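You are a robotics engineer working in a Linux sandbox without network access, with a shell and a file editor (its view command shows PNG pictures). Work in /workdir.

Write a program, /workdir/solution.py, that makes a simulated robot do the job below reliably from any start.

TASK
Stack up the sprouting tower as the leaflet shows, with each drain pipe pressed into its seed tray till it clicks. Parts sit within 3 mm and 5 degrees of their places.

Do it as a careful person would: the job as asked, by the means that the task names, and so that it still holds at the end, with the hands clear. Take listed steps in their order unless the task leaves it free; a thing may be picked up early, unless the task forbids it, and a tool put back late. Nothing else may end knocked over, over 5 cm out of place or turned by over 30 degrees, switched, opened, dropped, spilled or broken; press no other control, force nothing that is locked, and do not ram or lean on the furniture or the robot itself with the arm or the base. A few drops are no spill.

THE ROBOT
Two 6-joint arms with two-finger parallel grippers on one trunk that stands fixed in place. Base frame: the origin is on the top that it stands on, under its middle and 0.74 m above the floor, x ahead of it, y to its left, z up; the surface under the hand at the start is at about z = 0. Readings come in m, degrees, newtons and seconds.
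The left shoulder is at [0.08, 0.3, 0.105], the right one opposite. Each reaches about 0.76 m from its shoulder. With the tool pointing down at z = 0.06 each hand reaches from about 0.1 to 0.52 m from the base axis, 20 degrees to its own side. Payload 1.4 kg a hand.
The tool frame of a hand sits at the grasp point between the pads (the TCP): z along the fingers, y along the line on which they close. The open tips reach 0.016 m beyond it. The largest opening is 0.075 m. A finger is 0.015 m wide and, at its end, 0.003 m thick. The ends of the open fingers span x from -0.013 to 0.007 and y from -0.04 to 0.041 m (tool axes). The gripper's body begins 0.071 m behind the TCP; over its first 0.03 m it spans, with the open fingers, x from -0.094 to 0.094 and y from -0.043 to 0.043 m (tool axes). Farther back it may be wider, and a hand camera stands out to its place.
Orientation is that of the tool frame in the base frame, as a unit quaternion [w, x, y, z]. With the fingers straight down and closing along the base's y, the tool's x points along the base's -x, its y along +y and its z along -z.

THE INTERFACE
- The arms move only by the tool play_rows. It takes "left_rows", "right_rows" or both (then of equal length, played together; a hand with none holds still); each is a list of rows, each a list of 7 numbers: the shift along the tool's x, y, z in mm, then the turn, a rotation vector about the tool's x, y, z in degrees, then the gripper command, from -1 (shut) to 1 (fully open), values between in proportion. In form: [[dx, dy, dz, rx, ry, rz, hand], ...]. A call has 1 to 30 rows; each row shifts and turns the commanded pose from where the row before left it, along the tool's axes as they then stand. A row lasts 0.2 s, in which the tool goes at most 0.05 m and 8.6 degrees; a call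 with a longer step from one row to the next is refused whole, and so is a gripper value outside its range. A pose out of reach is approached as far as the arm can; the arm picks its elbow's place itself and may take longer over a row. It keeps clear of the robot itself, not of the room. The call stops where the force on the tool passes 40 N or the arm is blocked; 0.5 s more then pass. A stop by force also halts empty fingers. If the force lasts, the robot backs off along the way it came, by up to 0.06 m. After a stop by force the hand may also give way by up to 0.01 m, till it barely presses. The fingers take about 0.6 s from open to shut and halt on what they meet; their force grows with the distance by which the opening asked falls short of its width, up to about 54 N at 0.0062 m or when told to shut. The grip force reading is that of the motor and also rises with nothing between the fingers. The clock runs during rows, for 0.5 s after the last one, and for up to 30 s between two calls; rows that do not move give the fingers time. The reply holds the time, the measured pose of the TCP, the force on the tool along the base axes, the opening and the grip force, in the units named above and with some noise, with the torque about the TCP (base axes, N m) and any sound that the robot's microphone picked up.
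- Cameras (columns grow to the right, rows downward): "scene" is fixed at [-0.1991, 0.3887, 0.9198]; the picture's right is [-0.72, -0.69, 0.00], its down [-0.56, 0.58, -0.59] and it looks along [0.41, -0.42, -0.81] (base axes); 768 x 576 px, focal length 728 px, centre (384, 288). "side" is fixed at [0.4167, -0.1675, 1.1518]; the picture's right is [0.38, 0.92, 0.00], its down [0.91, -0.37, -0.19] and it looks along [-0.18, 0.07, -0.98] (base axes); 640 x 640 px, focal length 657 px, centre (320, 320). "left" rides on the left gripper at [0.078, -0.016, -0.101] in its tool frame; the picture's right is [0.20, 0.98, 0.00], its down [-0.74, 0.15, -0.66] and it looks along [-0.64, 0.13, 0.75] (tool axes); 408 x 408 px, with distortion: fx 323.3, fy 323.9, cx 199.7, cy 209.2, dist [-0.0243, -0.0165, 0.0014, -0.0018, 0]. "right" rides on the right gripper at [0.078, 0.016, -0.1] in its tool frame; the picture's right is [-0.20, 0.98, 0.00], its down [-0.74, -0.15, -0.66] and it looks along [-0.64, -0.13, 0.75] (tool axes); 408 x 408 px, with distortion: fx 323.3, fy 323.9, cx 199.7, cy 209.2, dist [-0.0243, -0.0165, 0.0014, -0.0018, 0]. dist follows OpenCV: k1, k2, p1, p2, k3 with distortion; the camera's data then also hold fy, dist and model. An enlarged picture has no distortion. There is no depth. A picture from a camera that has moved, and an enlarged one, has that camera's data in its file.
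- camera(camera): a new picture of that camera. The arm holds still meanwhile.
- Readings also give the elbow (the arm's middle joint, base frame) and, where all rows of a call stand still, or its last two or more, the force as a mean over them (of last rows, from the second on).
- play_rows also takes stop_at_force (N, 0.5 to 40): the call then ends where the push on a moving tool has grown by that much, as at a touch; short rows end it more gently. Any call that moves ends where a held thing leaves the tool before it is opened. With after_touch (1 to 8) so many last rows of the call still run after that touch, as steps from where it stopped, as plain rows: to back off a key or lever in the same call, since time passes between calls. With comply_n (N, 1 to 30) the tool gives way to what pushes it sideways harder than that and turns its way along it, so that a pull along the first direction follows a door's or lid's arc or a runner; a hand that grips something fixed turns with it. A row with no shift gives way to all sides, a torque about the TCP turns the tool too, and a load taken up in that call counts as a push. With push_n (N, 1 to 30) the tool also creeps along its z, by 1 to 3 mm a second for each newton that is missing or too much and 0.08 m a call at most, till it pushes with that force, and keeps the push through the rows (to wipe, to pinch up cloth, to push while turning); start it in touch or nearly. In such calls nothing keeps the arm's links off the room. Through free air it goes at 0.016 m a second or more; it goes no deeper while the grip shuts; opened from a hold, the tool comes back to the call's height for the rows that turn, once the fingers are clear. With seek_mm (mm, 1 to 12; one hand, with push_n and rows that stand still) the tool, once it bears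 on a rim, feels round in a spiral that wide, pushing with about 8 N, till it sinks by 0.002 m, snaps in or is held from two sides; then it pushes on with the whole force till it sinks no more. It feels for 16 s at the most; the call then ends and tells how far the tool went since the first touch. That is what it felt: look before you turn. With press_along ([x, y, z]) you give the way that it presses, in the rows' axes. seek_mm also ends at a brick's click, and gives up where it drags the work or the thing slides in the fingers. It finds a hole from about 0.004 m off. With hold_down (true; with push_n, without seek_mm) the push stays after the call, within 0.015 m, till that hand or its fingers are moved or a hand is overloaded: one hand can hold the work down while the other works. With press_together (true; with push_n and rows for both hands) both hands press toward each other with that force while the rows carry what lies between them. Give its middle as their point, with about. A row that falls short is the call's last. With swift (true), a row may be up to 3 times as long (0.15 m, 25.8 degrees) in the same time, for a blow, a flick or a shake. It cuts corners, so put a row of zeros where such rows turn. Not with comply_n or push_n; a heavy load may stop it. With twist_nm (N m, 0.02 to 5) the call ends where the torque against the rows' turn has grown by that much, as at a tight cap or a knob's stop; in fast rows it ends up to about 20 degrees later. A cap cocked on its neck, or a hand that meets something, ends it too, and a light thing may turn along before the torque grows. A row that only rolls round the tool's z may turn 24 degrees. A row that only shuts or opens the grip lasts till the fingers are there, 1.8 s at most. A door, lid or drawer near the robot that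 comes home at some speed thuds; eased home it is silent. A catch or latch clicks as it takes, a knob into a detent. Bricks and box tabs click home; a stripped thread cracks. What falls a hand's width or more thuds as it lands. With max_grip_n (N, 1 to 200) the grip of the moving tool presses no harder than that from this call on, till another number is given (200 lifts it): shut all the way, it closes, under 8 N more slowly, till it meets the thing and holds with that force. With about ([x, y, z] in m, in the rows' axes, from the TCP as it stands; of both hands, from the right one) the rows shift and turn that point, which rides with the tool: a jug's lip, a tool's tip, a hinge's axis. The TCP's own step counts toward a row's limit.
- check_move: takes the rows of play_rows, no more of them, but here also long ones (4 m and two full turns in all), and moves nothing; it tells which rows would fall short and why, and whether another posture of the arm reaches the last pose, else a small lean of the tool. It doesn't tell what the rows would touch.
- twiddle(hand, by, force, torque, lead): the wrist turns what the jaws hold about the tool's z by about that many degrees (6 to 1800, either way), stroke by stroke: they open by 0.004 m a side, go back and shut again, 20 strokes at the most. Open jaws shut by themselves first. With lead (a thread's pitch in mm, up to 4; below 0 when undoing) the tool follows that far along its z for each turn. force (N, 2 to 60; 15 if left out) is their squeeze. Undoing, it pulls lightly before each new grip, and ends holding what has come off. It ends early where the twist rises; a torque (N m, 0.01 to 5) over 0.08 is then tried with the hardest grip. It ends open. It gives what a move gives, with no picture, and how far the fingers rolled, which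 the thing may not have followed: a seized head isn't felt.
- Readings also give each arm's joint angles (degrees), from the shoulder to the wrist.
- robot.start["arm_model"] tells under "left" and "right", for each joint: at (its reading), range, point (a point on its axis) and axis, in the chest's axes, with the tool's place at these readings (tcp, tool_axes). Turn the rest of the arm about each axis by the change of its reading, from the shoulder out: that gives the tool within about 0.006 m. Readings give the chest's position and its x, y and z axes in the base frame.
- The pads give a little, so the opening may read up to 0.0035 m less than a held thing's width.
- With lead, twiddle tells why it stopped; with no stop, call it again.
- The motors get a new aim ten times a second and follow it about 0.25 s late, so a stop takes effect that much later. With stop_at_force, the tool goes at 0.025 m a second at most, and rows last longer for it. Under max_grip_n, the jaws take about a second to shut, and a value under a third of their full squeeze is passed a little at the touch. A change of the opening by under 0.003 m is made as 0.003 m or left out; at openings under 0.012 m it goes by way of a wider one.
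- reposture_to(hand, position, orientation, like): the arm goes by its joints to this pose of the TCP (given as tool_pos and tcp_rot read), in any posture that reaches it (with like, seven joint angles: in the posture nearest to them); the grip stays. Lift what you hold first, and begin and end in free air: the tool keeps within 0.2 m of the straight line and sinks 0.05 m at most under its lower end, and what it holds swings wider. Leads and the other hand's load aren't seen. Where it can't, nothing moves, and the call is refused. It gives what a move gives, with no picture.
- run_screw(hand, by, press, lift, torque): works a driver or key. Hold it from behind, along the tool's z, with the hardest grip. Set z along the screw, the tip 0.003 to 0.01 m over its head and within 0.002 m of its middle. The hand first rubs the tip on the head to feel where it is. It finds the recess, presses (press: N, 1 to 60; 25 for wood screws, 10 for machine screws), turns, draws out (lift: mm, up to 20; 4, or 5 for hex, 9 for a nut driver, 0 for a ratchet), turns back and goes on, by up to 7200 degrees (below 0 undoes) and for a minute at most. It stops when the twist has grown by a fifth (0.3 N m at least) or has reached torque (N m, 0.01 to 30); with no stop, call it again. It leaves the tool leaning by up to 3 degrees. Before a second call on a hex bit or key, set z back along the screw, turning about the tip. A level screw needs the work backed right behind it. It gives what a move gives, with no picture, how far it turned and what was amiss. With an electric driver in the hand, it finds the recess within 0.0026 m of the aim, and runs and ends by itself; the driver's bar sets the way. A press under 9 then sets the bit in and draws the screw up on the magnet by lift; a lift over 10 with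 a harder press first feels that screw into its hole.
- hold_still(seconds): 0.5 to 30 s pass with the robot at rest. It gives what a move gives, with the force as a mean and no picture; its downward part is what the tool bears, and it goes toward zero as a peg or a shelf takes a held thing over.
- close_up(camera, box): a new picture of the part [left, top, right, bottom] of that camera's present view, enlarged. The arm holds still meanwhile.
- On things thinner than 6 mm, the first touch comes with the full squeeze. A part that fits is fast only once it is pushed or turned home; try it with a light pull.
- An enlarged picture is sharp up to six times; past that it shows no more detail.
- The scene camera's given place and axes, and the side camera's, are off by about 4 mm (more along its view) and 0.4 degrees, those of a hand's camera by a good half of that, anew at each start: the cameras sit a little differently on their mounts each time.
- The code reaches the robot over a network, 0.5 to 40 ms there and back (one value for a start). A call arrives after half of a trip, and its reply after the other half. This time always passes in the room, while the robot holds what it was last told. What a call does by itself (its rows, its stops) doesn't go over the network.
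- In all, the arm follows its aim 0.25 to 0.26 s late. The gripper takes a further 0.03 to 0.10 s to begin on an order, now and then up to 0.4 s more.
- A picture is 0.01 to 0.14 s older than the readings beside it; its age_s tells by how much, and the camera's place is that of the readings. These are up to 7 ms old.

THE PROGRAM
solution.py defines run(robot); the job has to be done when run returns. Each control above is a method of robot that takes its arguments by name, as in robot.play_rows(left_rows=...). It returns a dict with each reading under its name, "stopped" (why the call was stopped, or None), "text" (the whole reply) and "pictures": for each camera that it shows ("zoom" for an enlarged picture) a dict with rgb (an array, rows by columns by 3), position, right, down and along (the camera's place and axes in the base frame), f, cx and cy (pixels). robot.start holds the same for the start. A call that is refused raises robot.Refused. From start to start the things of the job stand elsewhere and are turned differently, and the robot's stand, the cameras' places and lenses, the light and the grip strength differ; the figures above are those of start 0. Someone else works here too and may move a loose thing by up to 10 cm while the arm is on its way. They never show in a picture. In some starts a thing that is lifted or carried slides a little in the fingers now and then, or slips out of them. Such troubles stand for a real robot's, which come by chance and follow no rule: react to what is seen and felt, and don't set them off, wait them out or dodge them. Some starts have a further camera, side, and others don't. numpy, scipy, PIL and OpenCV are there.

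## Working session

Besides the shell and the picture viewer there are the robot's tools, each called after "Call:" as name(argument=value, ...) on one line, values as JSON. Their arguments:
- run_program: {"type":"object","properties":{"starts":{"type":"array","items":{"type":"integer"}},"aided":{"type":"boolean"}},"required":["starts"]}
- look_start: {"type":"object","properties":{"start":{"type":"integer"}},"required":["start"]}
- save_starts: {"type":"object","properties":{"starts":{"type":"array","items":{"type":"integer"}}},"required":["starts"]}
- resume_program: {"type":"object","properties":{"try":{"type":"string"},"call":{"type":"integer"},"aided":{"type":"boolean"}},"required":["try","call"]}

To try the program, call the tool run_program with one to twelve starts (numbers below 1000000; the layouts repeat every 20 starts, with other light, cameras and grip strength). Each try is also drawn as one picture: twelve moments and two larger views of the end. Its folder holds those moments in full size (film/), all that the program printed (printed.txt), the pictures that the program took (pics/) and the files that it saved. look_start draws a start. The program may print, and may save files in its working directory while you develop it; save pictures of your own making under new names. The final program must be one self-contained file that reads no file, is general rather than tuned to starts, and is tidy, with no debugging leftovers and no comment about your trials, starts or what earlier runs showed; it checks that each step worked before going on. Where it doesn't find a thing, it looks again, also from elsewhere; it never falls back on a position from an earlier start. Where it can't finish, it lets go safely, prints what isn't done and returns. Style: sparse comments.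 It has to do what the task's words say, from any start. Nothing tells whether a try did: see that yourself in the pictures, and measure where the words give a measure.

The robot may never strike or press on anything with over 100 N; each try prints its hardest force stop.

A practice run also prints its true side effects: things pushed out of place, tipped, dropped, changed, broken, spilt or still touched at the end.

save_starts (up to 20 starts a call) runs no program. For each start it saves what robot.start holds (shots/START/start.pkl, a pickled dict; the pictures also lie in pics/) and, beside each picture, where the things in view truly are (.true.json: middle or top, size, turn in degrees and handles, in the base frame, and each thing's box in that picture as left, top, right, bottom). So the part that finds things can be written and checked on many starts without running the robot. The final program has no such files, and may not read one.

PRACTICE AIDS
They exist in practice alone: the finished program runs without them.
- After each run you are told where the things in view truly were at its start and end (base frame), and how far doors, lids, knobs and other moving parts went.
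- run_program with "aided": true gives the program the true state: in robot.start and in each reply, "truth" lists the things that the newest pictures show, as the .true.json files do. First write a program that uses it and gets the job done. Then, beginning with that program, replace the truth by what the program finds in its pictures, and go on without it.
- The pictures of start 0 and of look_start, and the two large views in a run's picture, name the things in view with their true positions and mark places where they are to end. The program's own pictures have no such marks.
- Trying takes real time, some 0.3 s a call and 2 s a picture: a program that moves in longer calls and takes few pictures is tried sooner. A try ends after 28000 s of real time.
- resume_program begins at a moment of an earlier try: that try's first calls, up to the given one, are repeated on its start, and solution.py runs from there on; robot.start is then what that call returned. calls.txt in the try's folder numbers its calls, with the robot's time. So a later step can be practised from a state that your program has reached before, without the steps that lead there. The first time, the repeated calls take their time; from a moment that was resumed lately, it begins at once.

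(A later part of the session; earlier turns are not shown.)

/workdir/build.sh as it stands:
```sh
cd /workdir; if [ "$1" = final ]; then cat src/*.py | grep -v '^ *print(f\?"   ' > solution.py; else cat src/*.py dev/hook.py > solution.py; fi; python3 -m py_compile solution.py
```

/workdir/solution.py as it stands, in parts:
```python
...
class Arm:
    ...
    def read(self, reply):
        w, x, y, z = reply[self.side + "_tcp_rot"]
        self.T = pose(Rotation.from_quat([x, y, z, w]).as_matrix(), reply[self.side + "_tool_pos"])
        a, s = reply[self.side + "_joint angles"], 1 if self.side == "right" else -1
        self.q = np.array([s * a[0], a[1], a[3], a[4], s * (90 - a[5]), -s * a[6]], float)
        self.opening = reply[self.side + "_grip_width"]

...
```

View /tmp/m.png

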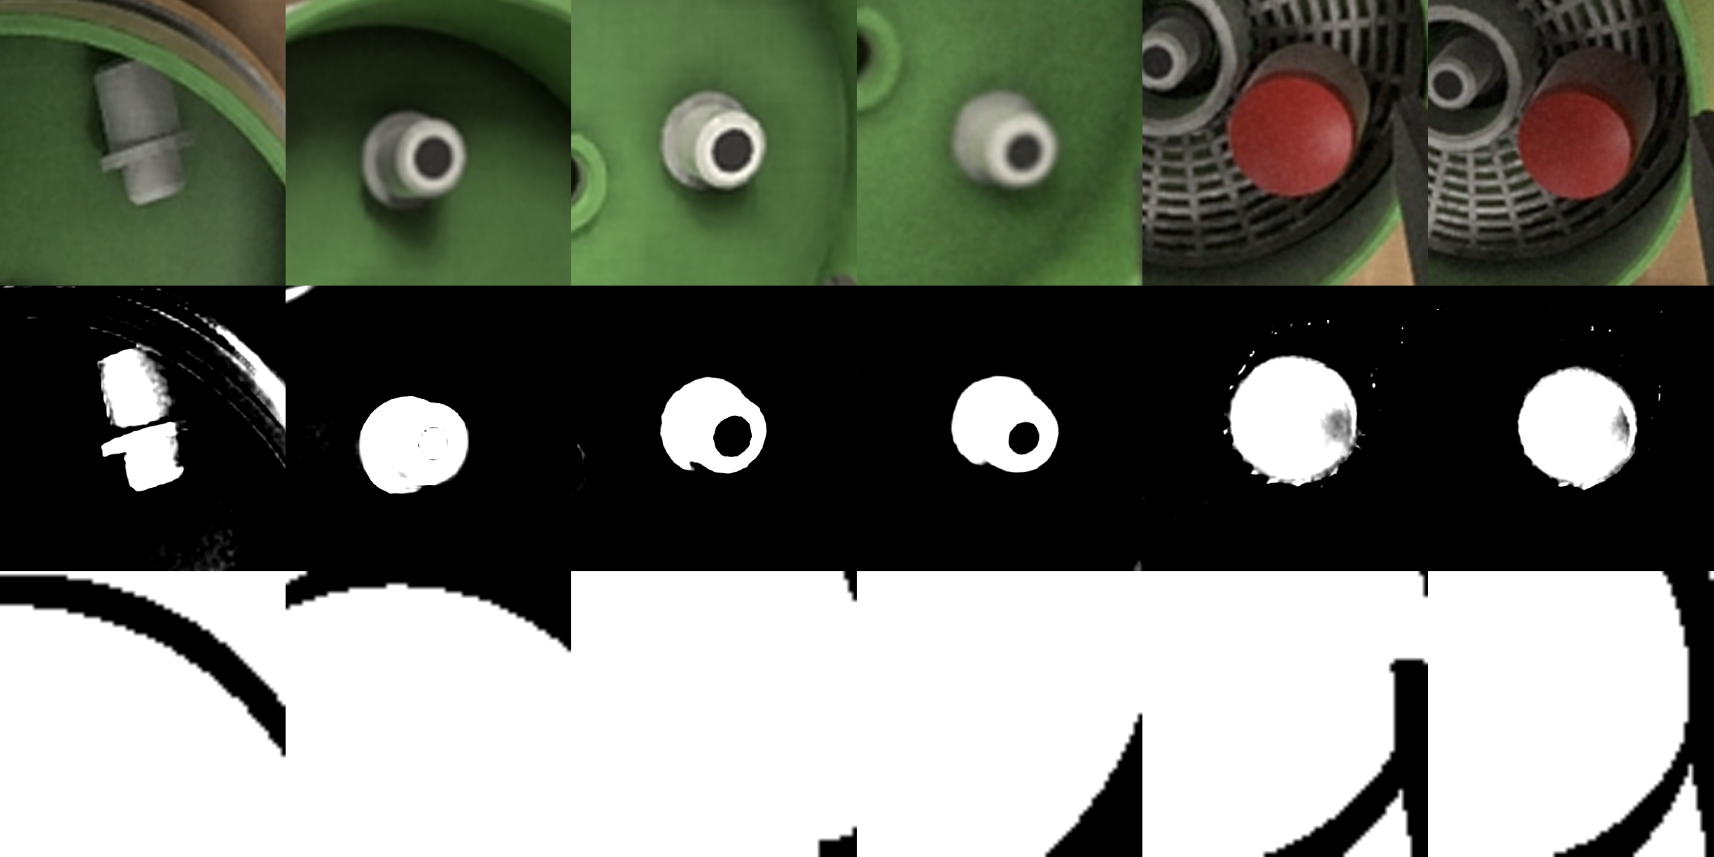

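```bash
cd /workdir && sh build.sh && diff solution.py runs/033_start12/solution.py | tail -50; sed -n 470,900p src/h_job.py
```

```text
< 
<     def find_on(self, arm, view, shape, base):
<         """A large part that lies near its seat."""
<         hiders = [] if shape in (TRAY, LID) else [base] + self.room.contents(base)
<         for spot in self.spots_over(view, shape, base, seated(shape, base).middle):
<             close = arm.look(hull(body_at(shape, spot, UP, shape.middle[2]), 0.014))
<             found = identify(close, shape, spot, hiders, 0.008)
<             if found.score > 0.55 and found.seen > 60 and colour_share(close, found) > (0.3 if hiders else 0.8):
<                 return found
< 
1852a1828,1830
>     def astray(self):
>         return [b for b in self.room.loose if offset_in(self.base(), b)[0] < BASIN.radius]
> 
1860c1838
<         astray = self.room.astray()
---
>         astray = self.astray()
1870c1848
<         parts = [b for b in self.room.astray() if b.shape is shape] or self.room.parts(shape)
---
>         parts = [b for b in self.astray() if b.shape is shape] or self.room.parts(shape)
2190c2168
<         stacked, unaccounted, self.unaccounted = shape in (TRAY, LID), self.unaccounted, True
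---
>         stacked, self.unaccounted = shape in (TRAY, LID), True
2274d2251
<         self.unaccounted = unaccounted
2291a2269
>             self.unaccounted = False
2555a2534,2552
> 
> del STEPS[4:]
> _hover=Job.hover; DROPPED=[]
> def hover(job,arm,T,way,least,most):
>     _hover(job,arm,T,way,least,most)
>     if sys._getframe(1).f_code.co_name!='place' or DROPPED: return
>     rng=np.random.default_rng(int(abs(REC.start['pictures']['scene']['position'][0])*1e5))
>     which=[PIPE,PIPE,BELL,PIPE,MESH,BELL][rng.integers(6)]
>     if arm.held.shape is not which: return
>     DROPPED.append(1); d=heading(rng.uniform(0,360))*(0.003 if which is MESH else 0.028)
>     print('TEST drop',which.name,d)
>     arm.glide(shifted(T,d+UP*{PIPE:0.02,BELL:0.018,MESH:0.04}[which]),0.008)
>     arm.set_opening(arm.hold.opening); arm.hold=arm.held=None; arm.exit=UP*0.06
>     raise Setback('test drop')
> Job.hover=hover
> _add=Job.add
> Job.persist.__defaults__=None
> _persist=Job.persist
> Job.persist=lambda s,step,n:_persist(s,step,min(n,6))
        shape, room = part.shape, self.room
        self.tried.append((part, arm, hold))
        self.park(self.other(arm))
        arm.set_opening(max(hold.opening, 0.04))
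        self.hover(arm, self.picking(arm, part, hold)[1], way_out(part), 0.045, 0.09)
        room.register(arm, room.view(arm, []), part.middle)
        room.loose.remove(part)
        others = [b.moved(translation(arm.offset)) for b in room.loose + room.tower]
        seen = self.sight(arm, part.moved(translation(arm.offset)), others)
        if seen is None:
            raise Setback(f"the {shape.name} has gone from its place")
        arm.offset[2] = np.clip(seen.middle[2] - part.middle[2], -0.012, 0.012)
        found = seen.moved(translation(-arm.offset))
        twin = next((b for b in room.parts(shape) if Room.overlap(b, found, 0.005)), None)
        if twin and np.linalg.norm(twin.middle - found.middle) < np.linalg.norm(part.middle - found.middle):
            room.loose[room.loose.index(twin)], part = part, twin
        if np.linalg.norm(found.middle - part.middle) < 0.015 and angle(found.axis, part.axis) < 20:
            arm.offset = seen.middle - part.middle
        if shape.small:
            self.anchor(arm, seen)
        found = seen.moved(translation(-arm.offset))
        room.loose.append(found)
        T = self.picking(arm, found, hold, least=1.5)[1]
        if T is None:
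            raise Setback(f"the {shape.name} lies otherwise than thought")
        if np.linalg.norm(rotvec(T[:3, :3] @ arm.T[:3, :3].T)) > 25:
            self.hover(arm, T, way_out(found), 0.045, 0.09)
            seen = self.sight(arm, seen, others) or seen
            T = carrying(found.moved(translation(arm.offset)), seen) @ T
        arm.set_opening(hold.opening)
        others = [b.moved(translation(arm.offset)) for b in room.loose + room.tower if b is not found]
        self.close_in(arm, seen, T, hold, way_out(seen), others)
        room.loose.remove(found)
        self.withdraw(arm, way_out(seen) * 0.07)
        self.check_load(arm)
        return arm

    def meeting(self, giver, taker):
        """Poses in mid air at which the taker can get the part from the giver."""
        shape, rng, options = giver.held.shape, self.rng, []
        holds = [(h.cost + self.placing(taker, h.body, h.opening)[0], h) for h in HOLDS[shape] if h.use == "place"]
        holds = [h for h in sorted(holds, key=lambda h: h[0])[:6] if h[0] < np.inf]
        around = [Obstacles(self.surroundings(arm)[0] + [CLUTTER]) for arm in (giver, taker)]
        toward, nothing = bearing(arm_base(taker.side) - arm_base(giver.side)), Obstacles([])
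        bowls = [b.origin[:2] for b in self.room.tower[:1] + self.room.parts(TRAY)]
        for n in range(400):
            if len(options) > 12 or options and n > 120:
                break
            point = rng.uniform([0.2, -0.06, 0.11], [0.4, 0.14, 0.22])
            rise = math.radians(rng.uniform(0, 80))
            axis = heading(toward + rng.uniform(-70, 70)) * math.cos(rise) + UP * math.sin(rise)
            body = body_at(shape, point, axis)
            giving, G = best_pose(giver.side, giver.held, body, UP, (0.005,), OPEN / 2, around[0], nothing, 20)
            if G is None:
                continue
            q = inverse(giver.side, G)[0]
            if around[0].clearance(arm_points(giver.side, q, OPEN / 2), 0.02) < 0.02:
                continue
            partner = Obstacles(arm_solids(giver.side, q, giver.opening, 0.001))
            for cost, hold in holds:
                taking, T = best_pose(taker.side, hold.body, body, axis, (0.05, 0.02), hold.opening, partner, nothing, 15)
                if T is not None and around[1].clearance(arm_points(taker.side, inverse(taker.side, T)[0], hold.opening), 0.02) >= 0.02:
                    upward = (T @ taker.mount)[2, 2]
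                    cost += 40 * max(0.17 - cdist([point[:2]], bowls).min(), 0)  # what falls into a tray is hard to get out
                    options.append((cost + giving + taking + 2 * max(upward + 0.3, 0), q, hold, inv(G) @ T))
        return min(options, key=lambda o: o[0])[1:] if options else None

    def hand_over(self, giver):
        """Pass the part on if there is a way; gives the arm that has it then."""
        taker, planned = self.other(giver), giver.held
        meeting = self.meeting(giver, taker)
        if meeting is None:
            return giver
        q, hold, relative = meeting
        self.park(taker)
        self.travel(giver, q)
        giver.relax()
        body = self.check_load(giver)
        T = carrying(planned.moved(giver.T), body) @ giver.T @ relative
        taker.set_opening(0.045)
        self.hover(taker, T, body.axis, 0.055, 0.08)
        for seen in scan(taker.look(hull(body, 0.03)), body, 0.04)[:3]:
            hiders = hand_solids(carrying(body, seen) @ giver.T, giver.opening, 0.001)
            view = taker.look(hull(seen, 0.008), hiders)
            seen = track(ranged(seen, view, (0, -0.06, 0.06, -0.12, 0.12), 0.002, 4), [view], 0.001, 2)
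            if seen.score > 0.55:
                break
        else:
            raise Setback(f"the {body.shape.name} can't be seen in the other hand")
        taker.set_opening(hold.opening)
        self.close_in(taker, seen, carrying(body, seen) @ T, hold, seen.axis, [], hiders)
        giver.hold = giver.held = None
        giver.set_opening(body.shape.radius * 2 + 0.018)
        self.withdraw(taker, seen.axis * 0.06)
        self.check_load(taker)
        return taker

    # ---- putting

    def posts(self, spotter, busy):
        """Postures, the best first, from which the free arm's camera has a clear and fresh view of the top of the tower."""
        base, options = self.base().moved(translation(spotter.offset)), []
        target = base.at(base.shape.high + 0.01)
        rims = np.array([target + heading(a) * 0.06 + UP * z for a in range(0, 360, 20) for z in (0.05 - target[2], -0.012, 0.045)])
        obstacles = Obstacles(self.obstacles(spotter).solids + busy)
        lens, sight = spotter.mount[:3, 3] - WRIST_IN_TOOL, spotter.mount[:3, :3] @ unit([0, 1.2 * target[2] - 0.31, 1.0])
        for azimuth, radius, z, roll in self.rng.uniform([-140, 0.12, 0.08, -80], [140, 0.7, 0.3, 80], (6000, 4)):
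            eye = wrist = arm_base(spotter.side) + heading(azimuth) * radius ** 2 + UP * (target[2] + z)
            if not 0.2 < np.linalg.norm(target - wrist) < 0.44:
                continue
            for _ in range(3):
                rise = 90 - angle(eye - target, UP)
                R = rot(target - eye, roll) @ tool_axes(bearing(target - eye), 65 - rise)
                R = turn_onto(R @ sight, target - eye) @ R
                eye = wrist + R @ lens
            S, distance = pose(R, wrist - R @ WRIST_IN_TOOL), np.linalg.norm(target - eye)
            q, margin = inverse(spotter.side, S)
            if margin > 4 and abs(q[4]) < 75 and 12 < rise < 52 and distance > 0.19:
                balls = arm_points(spotter.side, q, OPEN)
                room = min(own_clearance(spotter.side, q, balls) + 0.01, obstacles.clearance(balls, 0.04))
                if room > 0.024:
                    view = View(spotter.camera.lens, S @ spotter.mount)
                    hidden = np.min([s.first_hit(view.eye, rims) for s in busy + hand_solids(S, OPEN)], 0) < 1
                    hidden |= ~view.inside(view.project(rims), 8)
                    cost = 4 * hidden.mean() + 3 * distance + ((rise - 30) / 22) ** 2 + (q[4] / 150) ** 2 - 20 * room
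                    options.append((cost + (heading(bearing(target - eye)) @ self.watched_along) ** 2, q))
                    if len(options) > 50:
                        break
        return [q for _, q in sorted(options, key=lambda o: o[0])]

    def post(self, spotter, arm, T):
        spotter.set_opening(OPEN)
        for q in self.posts(spotter, self.solids(arm)[:-1] + arm_solids(arm.side, inverse(arm.side, T)[0], arm.opening))[:4]:
            if self.try_travel(spotter, q):
                return spotter.relax()
        raise Setback("no place from which to watch the tower")

    def watch(self, spotter, arm, seen, base, sunk=False):
        """A picture from the side of the part over the tower, which shows how the two arms' readings differ."""
        hiders = [s.moved(carrying(arm.held.moved(arm.T), seen)) for s in arm_solids(arm.side, arm.q, arm.opening, 0.002)]
        view = spotter.look(np.vstack([hull(base, 0.004), hull(seen, 0.008)]), hiders)
        if sunk:  # with its foot hidden, only its sideways place shows well
            across = unit(np.cross(base.axis, seen.middle - view.eye))
            now = track(seen, [view], leeway(0.0005, across * 0.001), 0.4, [base])
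            print(f"   sunk {now.score:.2f} {(now.middle - seen.middle) @ across * 1e3:.1f}")
            seen = seen.moved(translation(across * ((now.middle - seen.middle) @ across) * (now.score > 0.45)))
        else:
            seen = ranged(fit(seen, [view], 0.003, 2, [base]), view, (0, -0.013, 0.013), 0.001, 1, [base])
            if seen.score < 0.45:
                raise Setback(f"the {seen.shape.name} can't be seen over the tower")
        self.between_arms = carrying(arm.held.moved(arm.T), seen)
        return seen, view

    def find_tower(self, spotter, arm, base):
        """See the tower from the side: gives its top tier, and that tier moved a little toward the basin's axis."""
        room = self.room
        seen = self.check_load(arm).moved(carrying(self.base().moved(translation(arm.offset)), base))
        view = spotter.look(np.vstack([hull(base, 0.04), hull(seen, 0.04)]))
        turn = slide(view, room.outline(base) + [seen])
        outline = room.outline(base.moved(turn))
        seen = refind(seen.moved(turn), view, outline[:1])
        base = refind(base.moved(turn), view, lambda b: [seen] + self.tower_at(b), outline[0].shape)
        seen, view = self.watch(spotter, arm, seen, base)
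        views, ray = [view], base.middle - view.eye
        if base.shape is TRAY:
            views.append(spotter.look(np.vstack([hull(b, 0.004) for b in room.tiers(base)[1:]]), view.hiders))
        tiers, support = max((fit_stack(room.tiers(base.moved(translation(ray * s))), views, lambda b: [seen] + room.contents(b))
                              for s in (0, -0.02, 0.02)), key=lambda r: r[1])
        if support < 30:
            raise Setback("the tower is not where it was")
        base = tiers[0]
        inward = tiers[-1].middle - base.at((tiers[-1].middle - base.origin) @ base.axis) - glare(base, view.eye)
        print("   stack", round(support), np.round(inward * 1e3, 1))
        depth = unit(ray - base.axis * (ray @ base.axis))
        inward = 1.25 * inward - 0.9 * depth * (inward @ depth)  # the fit understates it, and is unsure along the line of sight
        self.watched_along = depth
        return base, base.moved(translation(glare(base, view.eye) + unit(inward) * min(np.linalg.norm(inward), 0.0013)))

    def sight_seat(self, arm, base, first):
        """See the held part and the tray that takes it; gives that tray and the body to centre on."""
        shape, body = arm.held.shape, arm.held.moved(arm.T)
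        views = [arm.look()]
        if first:
            outline = self.room.outline(base)
            base = base.moved(slide(views[0], outline, [body]))
            base = refind(base, views[0], lambda b: [body] + self.tower_at(b), outline[0].shape)
        if shape.small:
            views.append(arm.look(np.vstack([hull(body, 0.006), hull(body_at(HUB, base.at(FLOOR), base.axis), 0.004)])))
        body = self.check_load(arm, views[-1], [base] + self.tower_at(base), 0.6 if first else HALF_HIDDEN)
        for used, shift, tilt in ((views[:1], 0.002, 1.5), (views, 0.0012, 1)):
            base = track(base, used, shift, tilt, lambda b: [body] + self.tower_at(b))
        if base.score < 0.45 or base.support < 10:
            raise Setback("the tower is not where it was")
        if shape is BELL:
            hub = body_at(HUB, base.at(FLOOR), base.axis)
            hub = track(hub, views[1:], leeway(0.0004, base.T[:3, :2] * 0.0012), 0.3, [base, body] + self.tower_at(base)[:1])
            if hub.score > 0.45:
                return base, body_at(TRAY, hub.at(HUB.high), base.axis, FLOOR + HUB.high)
        return base, base if shape.small else base.moved(translation(glare(base, views[0].eye)))

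    def place(self, arm, T):
        shape, hold, spotter = arm.held.shape, arm.hold, self.other(arm)
        stacked, unaccounted, self.unaccounted = shape in (TRAY, LID), self.unaccounted, True
        base = target = self.base().moved(translation(arm.offset))
        height, entry, release = seat_of(shape, base)
        level = release + 0.4 * max(entry - 0.01, 0)
        top = entry + 0.003 + 3.7 * shape.radius * (entry + 0.005 - level)
        clear, size = base.shape.high - height - release, 0.0006 if shape.small else 0.0007
        self.park(spotter)
        self.hover(arm, T, base.axis, clear + 0.025, clear + 0.05)
        if stacked:
            self.post(spotter, arm, T)
            offset = spotter.offset if spotter.tower_offset is None else spotter.tower_offset
            watched, mark = self.find_tower(spotter, arm, self.base().moved(translation(offset)))
            base = target = mark.moved(inv(self.between_arms))
        else:
            base, target = self.sight_seat(arm, base, True)
        if np.linalg.norm(base.origin - self.base().origin - arm.offset) > (0.04 if arm.tower_offset is None else 0.022):
            raise Setback("the tower is not where it was")
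        arm.tower_offset = base.origin - self.base().origin
        arm.offset = arm.tower_offset.copy()
        arm.exit = base.axis * (clear + 0.035 + 0.015 * stacked)
        tolerance = leeway(size, base.axis * 0.0012)

        def drift(fall):
            """How the tower seems to shift as the hand sinks, since the wrist's readings are askew."""
            return translation((base.axis - UP) * fall)

        def look(sunk=False, shift=np.eye(4)):
            nonlocal base, target
            if stacked:
                seen = self.check_load(arm, good=HALF_HIDDEN).moved(self.between_arms @ inv(shift))
                seen, view = self.watch(spotter, arm, seen, watched, sunk)
                if not sunk and track(watched, [view], 0.001, 0.3, [seen] + self.tower_at(watched)).score < 0.25:
                    raise Setback("the tower is not where it was")
                base = target = mark.moved(inv(self.between_arms))
            else:
                base, target = self.sight_seat(arm, base.moved(shift), False)
            aside, above, _ = offset_in(target, arm.held.moved(arm.T))
            print(f"   look {aside * 1e3:.1f} {(above - height) * 1e3:.1f} {_:.1f}")
            return aside, above - height

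        def over_seat(gap):
            upright = carrying(arm.held.moved(T), body_at(shape, target.at(height + level), target.axis)) @ T
            return swung(arm.side, upright, arm.held.origin, target.axis * (gap - level))

        def centre():
            arm.glide(over_seat(top), 0.004)
            for n in range(6):
                aside, above = look()
                askew = np.linalg.norm(arm.error(over_seat(top), arm.held.origin)[3:])
                if n == 5 or aside < 1.4 * size and abs(above - top) < 0.002 and askew < 1.7:
                    return aside < 0.002
                arm.settle(over_seat(top), arm.held.origin, tolerance, 1.0)

        def lower(gap):
            for n in range(3):
                shift = drift(offset_in(target, arm.held.moved(arm.T))[1] - height - gap)
                if not arm.creep(target.moved(shift).at(height + gap), -UP, arm.held.origin, tolerance, 1.0):
                    return False
                aside, above = look(gap < entry, shift)
                if above > gap + 0.003 or n == 2 or aside < (0.0013 if shape is BELL else 1.4 * size):
                    return above <= gap + 0.003 and aside < 0.003

        arm.glide(within_reach(arm.side, over_seat(top + 0.009), 1.0), 0.008)
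        look()
        self.link.clicked, stages = False, np.linspace(top, release, 2 + int((top - release) / 0.015))[1:]
        for _ in range(3):
            centred, home = centre(), base.moved(drift(top))
            if centred and all(lower(gap) for gap in stages):
                break
        else:
            raise Setback(f"the {shape.name} did not go down to its seat")
        if shape is PIPE and not self.press(arm, -base.axis) and look()[1] > 0.0007:
            raise Setback("the pipe did not click home")
        middle = home if shape is PIPE else base
        aside, above, _ = offset_in(middle, arm.held.moved(arm.T))
        if shape.small and aside > (0.0012 if shape is BELL else size):
            arm.creep(middle.at(above), -UP, arm.held.origin, tolerance, 1.0)
        arm.hold = arm.held = None
        arm.set_opening(hold.opening)
        self.withdraw(arm, arm.exit)
        if stacked:
            self.inspect(spotter, shape, watched, self.solids(arm, 0.008))
        else:
            self.inspect(arm, shape, base, [])
        self.unaccounted = unaccounted

    def inspect(self, eye, shape, base, hiders):
        """Enter the part that was let go into the tower if it sits as it should, else among the loose ones."""
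        height = seat_of(shape, base)[0]
        views = [eye.look(np.vstack([hull(base, 0.006), hull(seated(shape, base), 0.006)]), hiders)]
        for shift, tilt in [(leeway(0.0002, views[0].T[:3, :2] * 0.001), 0.15)] if hiders else [(0.004, 2), (0.001, 1)]:
            base = track(base, views, shift, tilt, lambda b: [seated(shape, b)] + self.tower_at(b))
        if shape.small:
            views.append(eye.look(hull(seated(shape, base), 0.01)))
        others = [base] + self.tower_at(base)
        seen = track(seated(shape, base), views, 0.001, 2, others)
        if seen.score < 0.55:
            seen = likeliest([seen, track(track(seen, views, 0.004, 6, others), views, 0.001, 2, others)])
        aside, above, lean = offset_in(base, seen)
        print(f"   inspect {shape.name} {seen.score:.2f} {aside * 1e3:.1f} {(above - height) * 1e3:.1f} {lean:.1f}")
        if seen.score > 0.45 and aside < 0.004 and abs(above - height) < 0.0025 and lean < (4 if shape.small else 2.8):
            self.room.tower.append(seated(shape, self.base()))
            return
        if seen.score > 0.45:
            self.room.loose.append(seen.moved(carrying(base, self.base())))
        raise Setback(f"the {shape.name} does not sit right")

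    def press(self, arm, way):
        """Push straight along the way, harder and harder, by aiming each soft joint past where it stands."""
        start, point = arm.q, apply(arm.T, arm.held.origin)
        for force in range(4, 37, 4):
            if not self.link.clicked:
                torque = jacobian(arm.side, arm.q, point)[:3].T @ way * force * 180 / math.pi
                lead = np.degrees(torque / STIFFNESS) + arm.slip().mean(0) + STICTION * [0, 1, 0, 0, 0, 0]
                arm.play([forward(arm.side, start + lead)[0]] * 3)
                print("   press", force, np.round((apply(arm.T, arm.held.origin) - point) * 1e3, 1), self.link.clicked)
        arm.relax()
        return self.link.clicked

    def resting_place(self, arm):
        """A free spot from which the held part will be easy to take, in whichever way it can rest there."""
        shape, rng, options = arm.held.shape, self.rng, []
        things, supports = map(Obstacles, self.surroundings(arm))
        costs = self.ways(shape) if self.room.tower else {}
        taller = [seated(TRAY, self.base())] if costs and shape.small else []
        axes, gap = resting_axes(shape)[2:] + [UP] * 12 + [-UP] * 4 * shape.small, 0.003
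        for _ in range(3000):
            gap += 1e-5 * (not options)  # the fingers may reach lower than the part
            point, axis = rng.uniform([0.14, -0.55, 0.0], [0.46, 0.33, 0.0]), rng.choice(axes)
            foot = np.array([[*(point + heading(a) * (shape.radius + 0.012) + arm.offset + UP * 0.009), 0] for a in range(0, 360, 30)])
            heights = [supports.clearance(foot[k:k + 1], 1) for k in range(len(foot))]
            room = things.clearance(np.vstack([foot, foot.mean(0)]), 0.04)
            if np.ptp(heights) > 0.001 or room < (0.025 if shape.small else 0.008):
                continue
            body = self.room.grounded(body_at(shape, point + UP * (0.005 + shape.middle[2]), axis, shape.middle[2]), point + UP)
            above = body.moved(translation(arm.offset + UP * gap))
            cost, T = best_pose(arm.side, arm.held, above, UP, (0.016, 0.05), arm.hold.opening, things, supports)
            if T is not None:
                onward = self.easiest(body, costs, DETOUR, taller)[0]
                spare = things.clearance(arm_points(arm.side, inverse(arm.side, T)[0], arm.hold.opening), 0.025)
                cost += 8 * ((abs(axis[2]) > 0.9) == (shape is PIPE)) + 20 * np.linalg.norm(point - [0.28, -0.05, 0.0])
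                options.append((cost - 50 * room - 600 * spare + 2 * onward, onward < DETOUR and spare > 0.015, T, body))
                if sum(o[1] for o in options) > 11 or len(options) > 80:
                    break
        if not options:
            raise Setback(f"no place to put the {shape.name} down")
        return min(options, key=lambda o: o[0])[2:]

    def set_down(self, arm):
        T, body = self.resting_place(arm)
        opening = arm.hold.opening
        self.park(self.other(arm))
        self.hover(arm, T, UP, 0.04, 0.085)
        arm.exit = UP * 0.07
        arm.glide(shifted(T, UP * 0.008), 0.008)
        arm.glide(shifted(T, -UP * 0.008), 0.003, False)
        arm.hold = arm.held = None
        arm.set_opening(opening)
        self.room.loose.append(body)
        self.withdraw(arm, arm.exit)

    # ---- the steps

    def laden(self):
        return next((arm for arm in self.arms if arm.held), None)

    def back_off(self):
        for arm in self.arms:
            if arm.held is not None and arm.opening < (0.001 if arm.held.shape is TRAY else 0.004):
                arm.hold, arm.held, self.unaccounted = None, None, True
            if arm.exit is not None:
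                self.withdraw(arm, arm.exit)

    def persist(self, step, attempts):
        """Try a step till it says that it is done."""
        for _ in range(attempts):
            try:
                self.back_off()
                if step():
                    return True
            except Exception as trouble:
                print(f"{type(trouble).__name__}: {trouble}")
        return False

    def advance(self, shape):
        """One go at adding a part of this kind to the tower."""
        arm = self.laden()
        if arm or not self.room.tower:
            self.survey([BASIN], lambda: self.room.tower)
        if not arm:
            if self.unaccounted and self.search_tower(shape):
                return True
            if shape is TRAY and len(self.tried) < 4:  # a part that is not on the map might get hemmed in
                self.survey(COUNT, lambda: not self.room.missing(), 1)
            self.survey([shape], lambda: self.room.parts(shape))
            arm = self.fetch(*(self.in_the_way(shape) or self.choose(shape)))
        arm.goes += 1
        wanted = arm.held.shape is shape and arm.goes <= 3
        if wanted and arm.hold.use == "pass":
            arm = self.hand_over(arm)
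        relay = shape in LEFT_HANDICAP and arm is self.left and arm.goes == 1 and len(self.tried) < 4
        if wanted and arm.hold.use == "place" and not relay:
            arm.offset = arm.offset if arm.tower_offset is None else arm.tower_offset.copy()
            T = self.placing(arm, arm.held, arm.hold.opening, 1.2)[1]
            if T is not None:
                self.place(arm, T)
                return True
        self.set_down(arm)

    def add(self, shape):
        self.tried, self.looked_along = [], np.zeros(3)
        return self.persist(lambda: self.advance(shape), 16)

    def leave(self):
        if self.laden():
            self.set_down(self.laden())
        for arm in self.arms:
            self.park(arm)
        return True


def run(robot):
    job = Job(robot)
    job.persist(job.prepare, 3)
    for n, shape in enumerate(STEPS):
        if not job.add(shape):
            print("Not done: " + ", ".join(s.name for s in STEPS[n:]))
            break
    job.persist(job.leave, 4)
```

```bash
cd /workdir && tail -19 runs/033_start12/solution.py > dev/drophook.py && cat dev/drophook.py | head -3 && sh build.sh && cat dev/drophook.py >> solution.py && python3 -c "import ast;ast.parse(open('solution.py').read())"
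```

```text
del STEPS[4:]
_hover=Job.hover; DROPPED=[]
```

Call:
run_program(starts=[12,35,43,67], aided=true)

```text
start 12: the program ran to its end; ended at 440 s after 392 calls; force stops 0; side effects: none; picture: runs/034_start12/film.png
truly, at the start (base frame, m): sprouter basin middle [0.301, -0.141, 0.023], turned -82.0 degrees; seed tray middle [0.236, 0.216, 0.03], turned -38.0 degrees; seed mesh middle [0.402, -0.302, 0.017], turned 152.0 degrees; siphon bell middle [0.242, 0.084, 0.022], turned -95.0 degrees; seed tray middle [0.479, 0.179, 0.031], turned -166.0 degrees; seed mesh middle [0.461, -0.5, 0.017], turned -66.0 degrees; siphon bell middle [0.238, 0.04, 0.022], turned -95.0 degrees; seed tray middle [0.414, 0.023, 0.032], turned -95.0 degrees; seed mesh middle [0.258, -0.52, 0.016], turned -157.0 degrees; siphon bell middle [0.234, -0.004, 0.022], turned -95.0 degrees; sprouter lid middle [0.251, -0.371, 0.024], turned 98.0 degrees; drain pipe middle [0.28, 0.058, 0.015], turned -139.0 degrees; drain pipe middle [0.374, 0.131, 0.015], turned -15.0 degrees; drain pipe middle [0.293, -0.009, 0.022], turned -95.0 degrees; sprouting tower mesh board middle [0.365, -0.375, 0.004], turned -90.0 degrees; sprouting tower tray board middle [0.349, 0.102, 0.009], turned -95.0 degrees
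truly, at the end (base frame, m): sprouter basin middle [0.301, -0.141, 0.023], turned -82.0 degrees; seed tray middle [0.3, -0.14, 0.062], turned -88.0 degrees; seed mesh middle [0.301, -0.14, 0.059], turned -165.0 degrees; siphon bell middle [0.242, 0.084, 0.022], turned -95.0 degrees; seed tray middle [0.479, 0.179, 0.031], turned -166.0 degrees; seed mesh middle [0.461, -0.5, 0.017], turned -66.0 degrees; siphon bell middle [0.238, 0.04, 0.022], turned -95.0 degrees; seed tray middle [0.414, 0.023, 0.032], turned -95.0 degrees; seed mesh middle [0.258, -0.52, 0.016], turned -157.0 degrees; siphon bell middle [0.301, -0.14, 0.064], turned -116.0 degrees; sprouter lid middle [0.251, -0.371, 0.024], turned 98.0 degrees; drain pipe middle [0.28, 0.058, 0.015], turned -139.0 degrees; drain pipe middle [0.374, 0.131, 0.015], turned -15.0 degrees; drain pipe middle [0.3, -0.14, 0.059], turned -41.0 degrees; pepper relish jar middle [0.097, 0.535, 0.022], turned -99.0 degrees; berry jam jar middle [0.179, 0.535, 0.022], turned -81.0 degrees
[133] TEST drop pipe [ 0.015 -0.024  0.   ]
[135] Setback: test drop
[160] Setback: the pipe lies otherwise than thought
cpu 50

start 35: the program ran to its end; ended at 504 s after 434 calls; force stops 0; side effects: none; picture: runs/034_start35/film.png
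truly, at the start (base frame, m): sprouter basin middle [0.359, -0.114, 0.023], turned -86.0 degrees; seed tray middle [0.245, 0.228, 0.03], turned -174.0 degrees; seed mesh middle [0.437, -0.303, 0.017], turned -90.0 degrees; siphon bell middle [0.286, 0.135, 0.022], turned -173.0 degrees; seed tray middle [0.444, 0.254, 0.032], turned -105.0 degrees; seed mesh middle [0.509, -0.457, 0.016], turned 77.0 degrees; siphon bell middle [0.212, 0.041, 0.013], turned -90.0 degrees; seed tray middle [0.437, 0.043, 0.032], turned -90.0 degrees; seed mesh middle [0.234, -0.473, 0.017], turned 90.0 degrees; siphon bell middle [0.214, -0.001, 0.013], turned -90.0 degrees; sprouter lid middle [0.259, -0.276, 0.024], turned 60.0 degrees; drain pipe middle [0.345, 0.075, 0.015], turned -26.0 degrees; drain pipe middle [0.448, 0.124, 0.015], turned -51.0 degrees; drain pipe middle [0.397, 0.157, 0.015], turned 74.0 degrees; sprouting tower mesh board middle [0.365, -0.375, 0.004], turned -90.0 degrees; sprouting tower tray board middle [0.365, 0.115, 0.009], turned -90.0 degrees
truly, at the end (base frame, m): sprouter basin middle [0.359, -0.114, 0.023], turned -86.0 degrees; seed tray middle [0.359, -0.115, 0.062], turned 138.0 degrees; seed mesh middle [0.437, -0.303, 0.017], turned -90.0 degrees; siphon bell middle [0.359, -0.116, 0.064], turned 157.0 degrees; seed tray middle [0.444, 0.254, 0.032], turned -105.0 degrees; seed mesh middle [0.509, -0.457, 0.016], turned 77.0 degrees; siphon bell middle [0.212, 0.041, 0.013], turned -90.0 degrees; seed tray middle [0.437, 0.043, 0.032], turned -90.0 degrees; seed mesh middle [0.359, -0.115, 0.059], turned 171.0 degrees; siphon bell middle [0.257, -0.05, 0.013], turned 32.0 degrees; sprouter lid middle [0.259, -0.276, 0.024], turned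 60.0 degrees; drain pipe middle [0.345, 0.075, 0.015], turned -26.0 degrees; drain pipe middle [0.448, 0.124, 0.015], turned -51.0 degrees; drain pipe middle [0.359, -0.115, 0.059], turned 51.0 degrees; sprouting tower mesh board middle [0.365, -0.375, 0.004], turned -90.0 degrees
[196] TEST drop pipe [-0.021  0.019  0.   ]
[198] Setback: test drop
[361] Setback: the bell lies otherwise than thought
cpu 56

start 43: the program ran to its end; ended at 407 s after 380 calls; force stops 0; side effects: none; picture: runs/034_start43/film.png
truly, at the start (base frame, m): sprouter basin middle [0.282, -0.119, 0.023], turned -101.0 degrees; seed tray middle [0.314, 0.204, 0.032], turned -178.0 degrees; seed mesh middle [0.437, -0.303, 0.017], turned -90.0 degrees; siphon bell middle [0.26, 0.087, 0.022], turned -90.0 degrees; seed tray middle [0.477, 0.237, 0.03], turned -8.0 degrees; seed mesh middle [0.454, -0.462, 0.017], turned 86.0 degrees; siphon bell middle [0.26, 0.043, 0.022], turned -90.0 degrees; seed tray middle [0.437, 0.043, 0.032], turned -90.0 degrees; seed mesh middle [0.261, -0.457, 0.017], turned 107.0 degrees; siphon bell middle [0.26, -0.001, 0.022], turned -90.0 degrees; sprouter lid middle [0.222, -0.303, 0.023], turned -163.0 degrees; drain pipe middle [0.32, 0.087, 0.022], turned -90.0 degrees; drain pipe middle [0.411, 0.139, 0.015], turned 32.0 degrees; drain pipe middle [0.355, -0.064, 0.008], turned 90.0 degrees; sprouting tower mesh board middle [0.365, -0.375, 0.004], turned -90.0 degrees; sprouting tower tray board middle [0.365, 0.115, 0.009], turned -90.0 degrees
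truly, at the end (base frame, m): sprouter basin middle [0.282, -0.119, 0.023], turned -101.0 degrees; seed tray middle [0.282, -0.12, 0.062], turned 173.0 degrees; seed mesh middle [0.437, -0.303, 0.017], turned -90.0 degrees; siphon bell middle [0.26, 0.087, 0.022], turned -90.0 degrees; seed tray middle [0.477, 0.237, 0.03], turned -8.0 degrees; seed mesh middle [0.454, -0.462, 0.017], turned 86.0 degrees; siphon bell middle [0.26, 0.043, 0.022], turned -90.0 degrees; seed tray middle [0.437, 0.043, 0.032], turned -90.0 degrees; seed mesh middle [0.282, -0.121, 0.059], turned -168.0 degrees; siphon bell middle [0.282, -0.121, 0.064], turned -120.0 degrees; sprouter lid middle [0.222, -0.303, 0.023], turned -163.0 degrees; drain pipe middle [0.282, -0.12, 0.059], turned -47.0 degrees; drain pipe middle [0.411, 0.139, 0.015], turned 32.0 degrees; drain pipe middle [0.189, 0.002, 0.007], turned -168.0 degrees; sprouting tower mesh board middle [0.365, -0.375, 0.004], turned -90.0 degrees
[157] TEST drop pipe [0.018 0.022 0.   ]
[159] Setback: test drop
cpu 51

start 67: the program ran to its end; ended at 381 s after 352 calls; force stops 0; side effects: none; picture: runs/034_start67/film.png
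truly, at the start (base frame, m): sprouter basin middle [0.339, -0.11, 0.023], turned -88.0 degrees; seed tray middle [0.27, 0.186, 0.032], turned -107.0 degrees; seed mesh middle [0.423, -0.293, 0.017], turned -87.0 degrees; siphon bell middle [0.26, 0.087, 0.022], turned -90.0 degrees; seed tray middle [0.476, 0.223, 0.03], turned -64.0 degrees; seed mesh middle [0.428, -0.467, 0.017], turned -91.0 degrees; siphon bell middle [0.26, 0.043, 0.022], turned -90.0 degrees; seed tray middle [0.437, 0.043, 0.032], turned -90.0 degrees; seed mesh middle [0.238, -0.491, 0.017], turned -104.0 degrees; siphon bell middle [0.196, 0.065, 0.013], turned 82.0 degrees; sprouter lid middle [0.28, -0.3, 0.024], turned -87.0 degrees; drain pipe middle [0.32, 0.087, 0.022], turned -90.0 degrees; drain pipe middle [0.337, 0.032, 0.015], turned -62.0 degrees; drain pipe middle [0.32, -0.001, 0.022], turned -90.0 degrees; sprouting tower mesh board middle [0.355, -0.368, 0.004], turned -87.0 degrees; sprouting tower tray board middle [0.365, 0.115, 0.009], turned -90.0 degrees
truly, at the end (base frame, m): sprouter basin middle [0.339, -0.11, 0.023], turned -88.0 degrees; seed tray middle [0.338, -0.111, 0.062], turned -147.0 degrees; seed mesh middle [0.423, -0.293, 0.017], turned -87.0 degrees; siphon bell middle [0.26, 0.087, 0.022], turned -90.0 degrees; seed tray middle [0.476, 0.223, 0.03], turned -64.0 degrees; seed mesh middle [0.429, -0.467, 0.017], turned -91.0 degrees; siphon bell middle [0.338, -0.111, 0.064], turned -44.0 degrees; seed tray middle [0.437, 0.043, 0.032], turned -90.0 degrees; seed mesh middle [0.338, -0.11, 0.059], turned -25.0 degrees; siphon bell middle [0.196, 0.065, 0.013], turned 82.0 degrees; sprouter lid middle [0.28, -0.3, 0.024], turned -87.0 degrees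; drain pipe middle [0.32, 0.087, 0.022], turned -90.0 degrees; drain pipe middle [0.157, -0.028, 0.007], turned 152.0 degrees; drain pipe middle [0.338, -0.111, 0.059], turned -123.0 degrees; sprouting tower mesh board middle [0.355, -0.368, 0.004], turned -87.0 degrees
[291] TEST drop bell [-0.026  0.01   0.   ]
[293] Setback: test drop
cpu 51
```

```bash
cd /workdir && sh build.sh final && cp solution.py dev/final_v3.py && rm -rf dev/src_v3 && cp -r src dev/src_v3 && wc -l solution.py && grep -n "print(\|truth\|pickle\|open(\|TEST\|import " solution.py; python3 -m pyflakes solution.py 2>&1 | head; grep -n "#" solution.py | head -80; awk 'length>150' solution.py | wc -l
```

```text
2413 solution.py
1:import contextlib
2:import functools
3:import itertools
4:import math
5:import numpy as np
6:import cv2
7:from scipy.sparse.csgraph import dijkstra
8:from scipy.spatial import ConvexHull
9:from scipy.spatial.distance import cdist
10:from scipy.spatial.transform import Rotation
2366:                print(f"{type(trouble).__name__}: {trouble}")
2411:            print("Not done: " + ", ".join(s.name for s in STEPS[n:]))
python3.13: No module named pyflakes
81:# ---------------------------------------------------------------- kinematics
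143:# ---------------------------------------------------------------- shapes
320:# A finger in sections: z, its extent in x, and its inner and outer face in y (mm).
357:# ---------------------------------------------------------------- fitting shapes to pictures
650:# ---------------------------------------------------------------- one arm
654:SAG = np.array([0.0, 0.6, 2.0, 0.6, 0.0, 0.0])  # how much more it may take to raise a joint
902:# ---------------------------------------------------------------- finding things
1107:# ---------------------------------------------------------------- planning
1336:# ---------------------------------------------------------------- the map of the room
1347:TABLE_END = -0.63  # the table reaches at least this far to the right, and a wall may stand where it ends
1521:# ---------------------------------------------------------------- the job
1527:OVER_THE_FINGERS = np.array([-0.48, 0, 0.88])  # where a hand's camera sees best
1529:HALF_HIDDEN = 0.48  # a fair score for a part that is on its way into its seat
1530:DETOUR = 20.0  # the cost of putting a part down on its way
1531:LEFT_HANDICAP = {TRAY: DETOUR, LID: DETOUR}  # at the tower the left arm is stretched far, and the right one watches badly
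1644:    # ---- looking
1733:        room.tower = room.tower or known  # a fallen tray may hide the basin
1799:    # ---- choosing
1885:    # ---- taking
2051:                    cost += 40 * max(0.17 - cdist([point[:2]], bowls).min(), 0)  # what falls into a tray is hard to get out
2085:    # ---- putting
2129:        if sunk:  # with its foot hidden, only its sideways place shows well
2160:        inward = 1.25 * inward - 0.9 * depth * (inward @ depth)  # the fit understates it, and is unsure along the line of sight
2312:            gap += 1e-5 * (not options)  # the fingers may reach lower than the part
2346:    # ---- the steps
2377:            if shape is TRAY and len(self.tried) < 4:  # a part that is not on the map might get hemmed in
0
```

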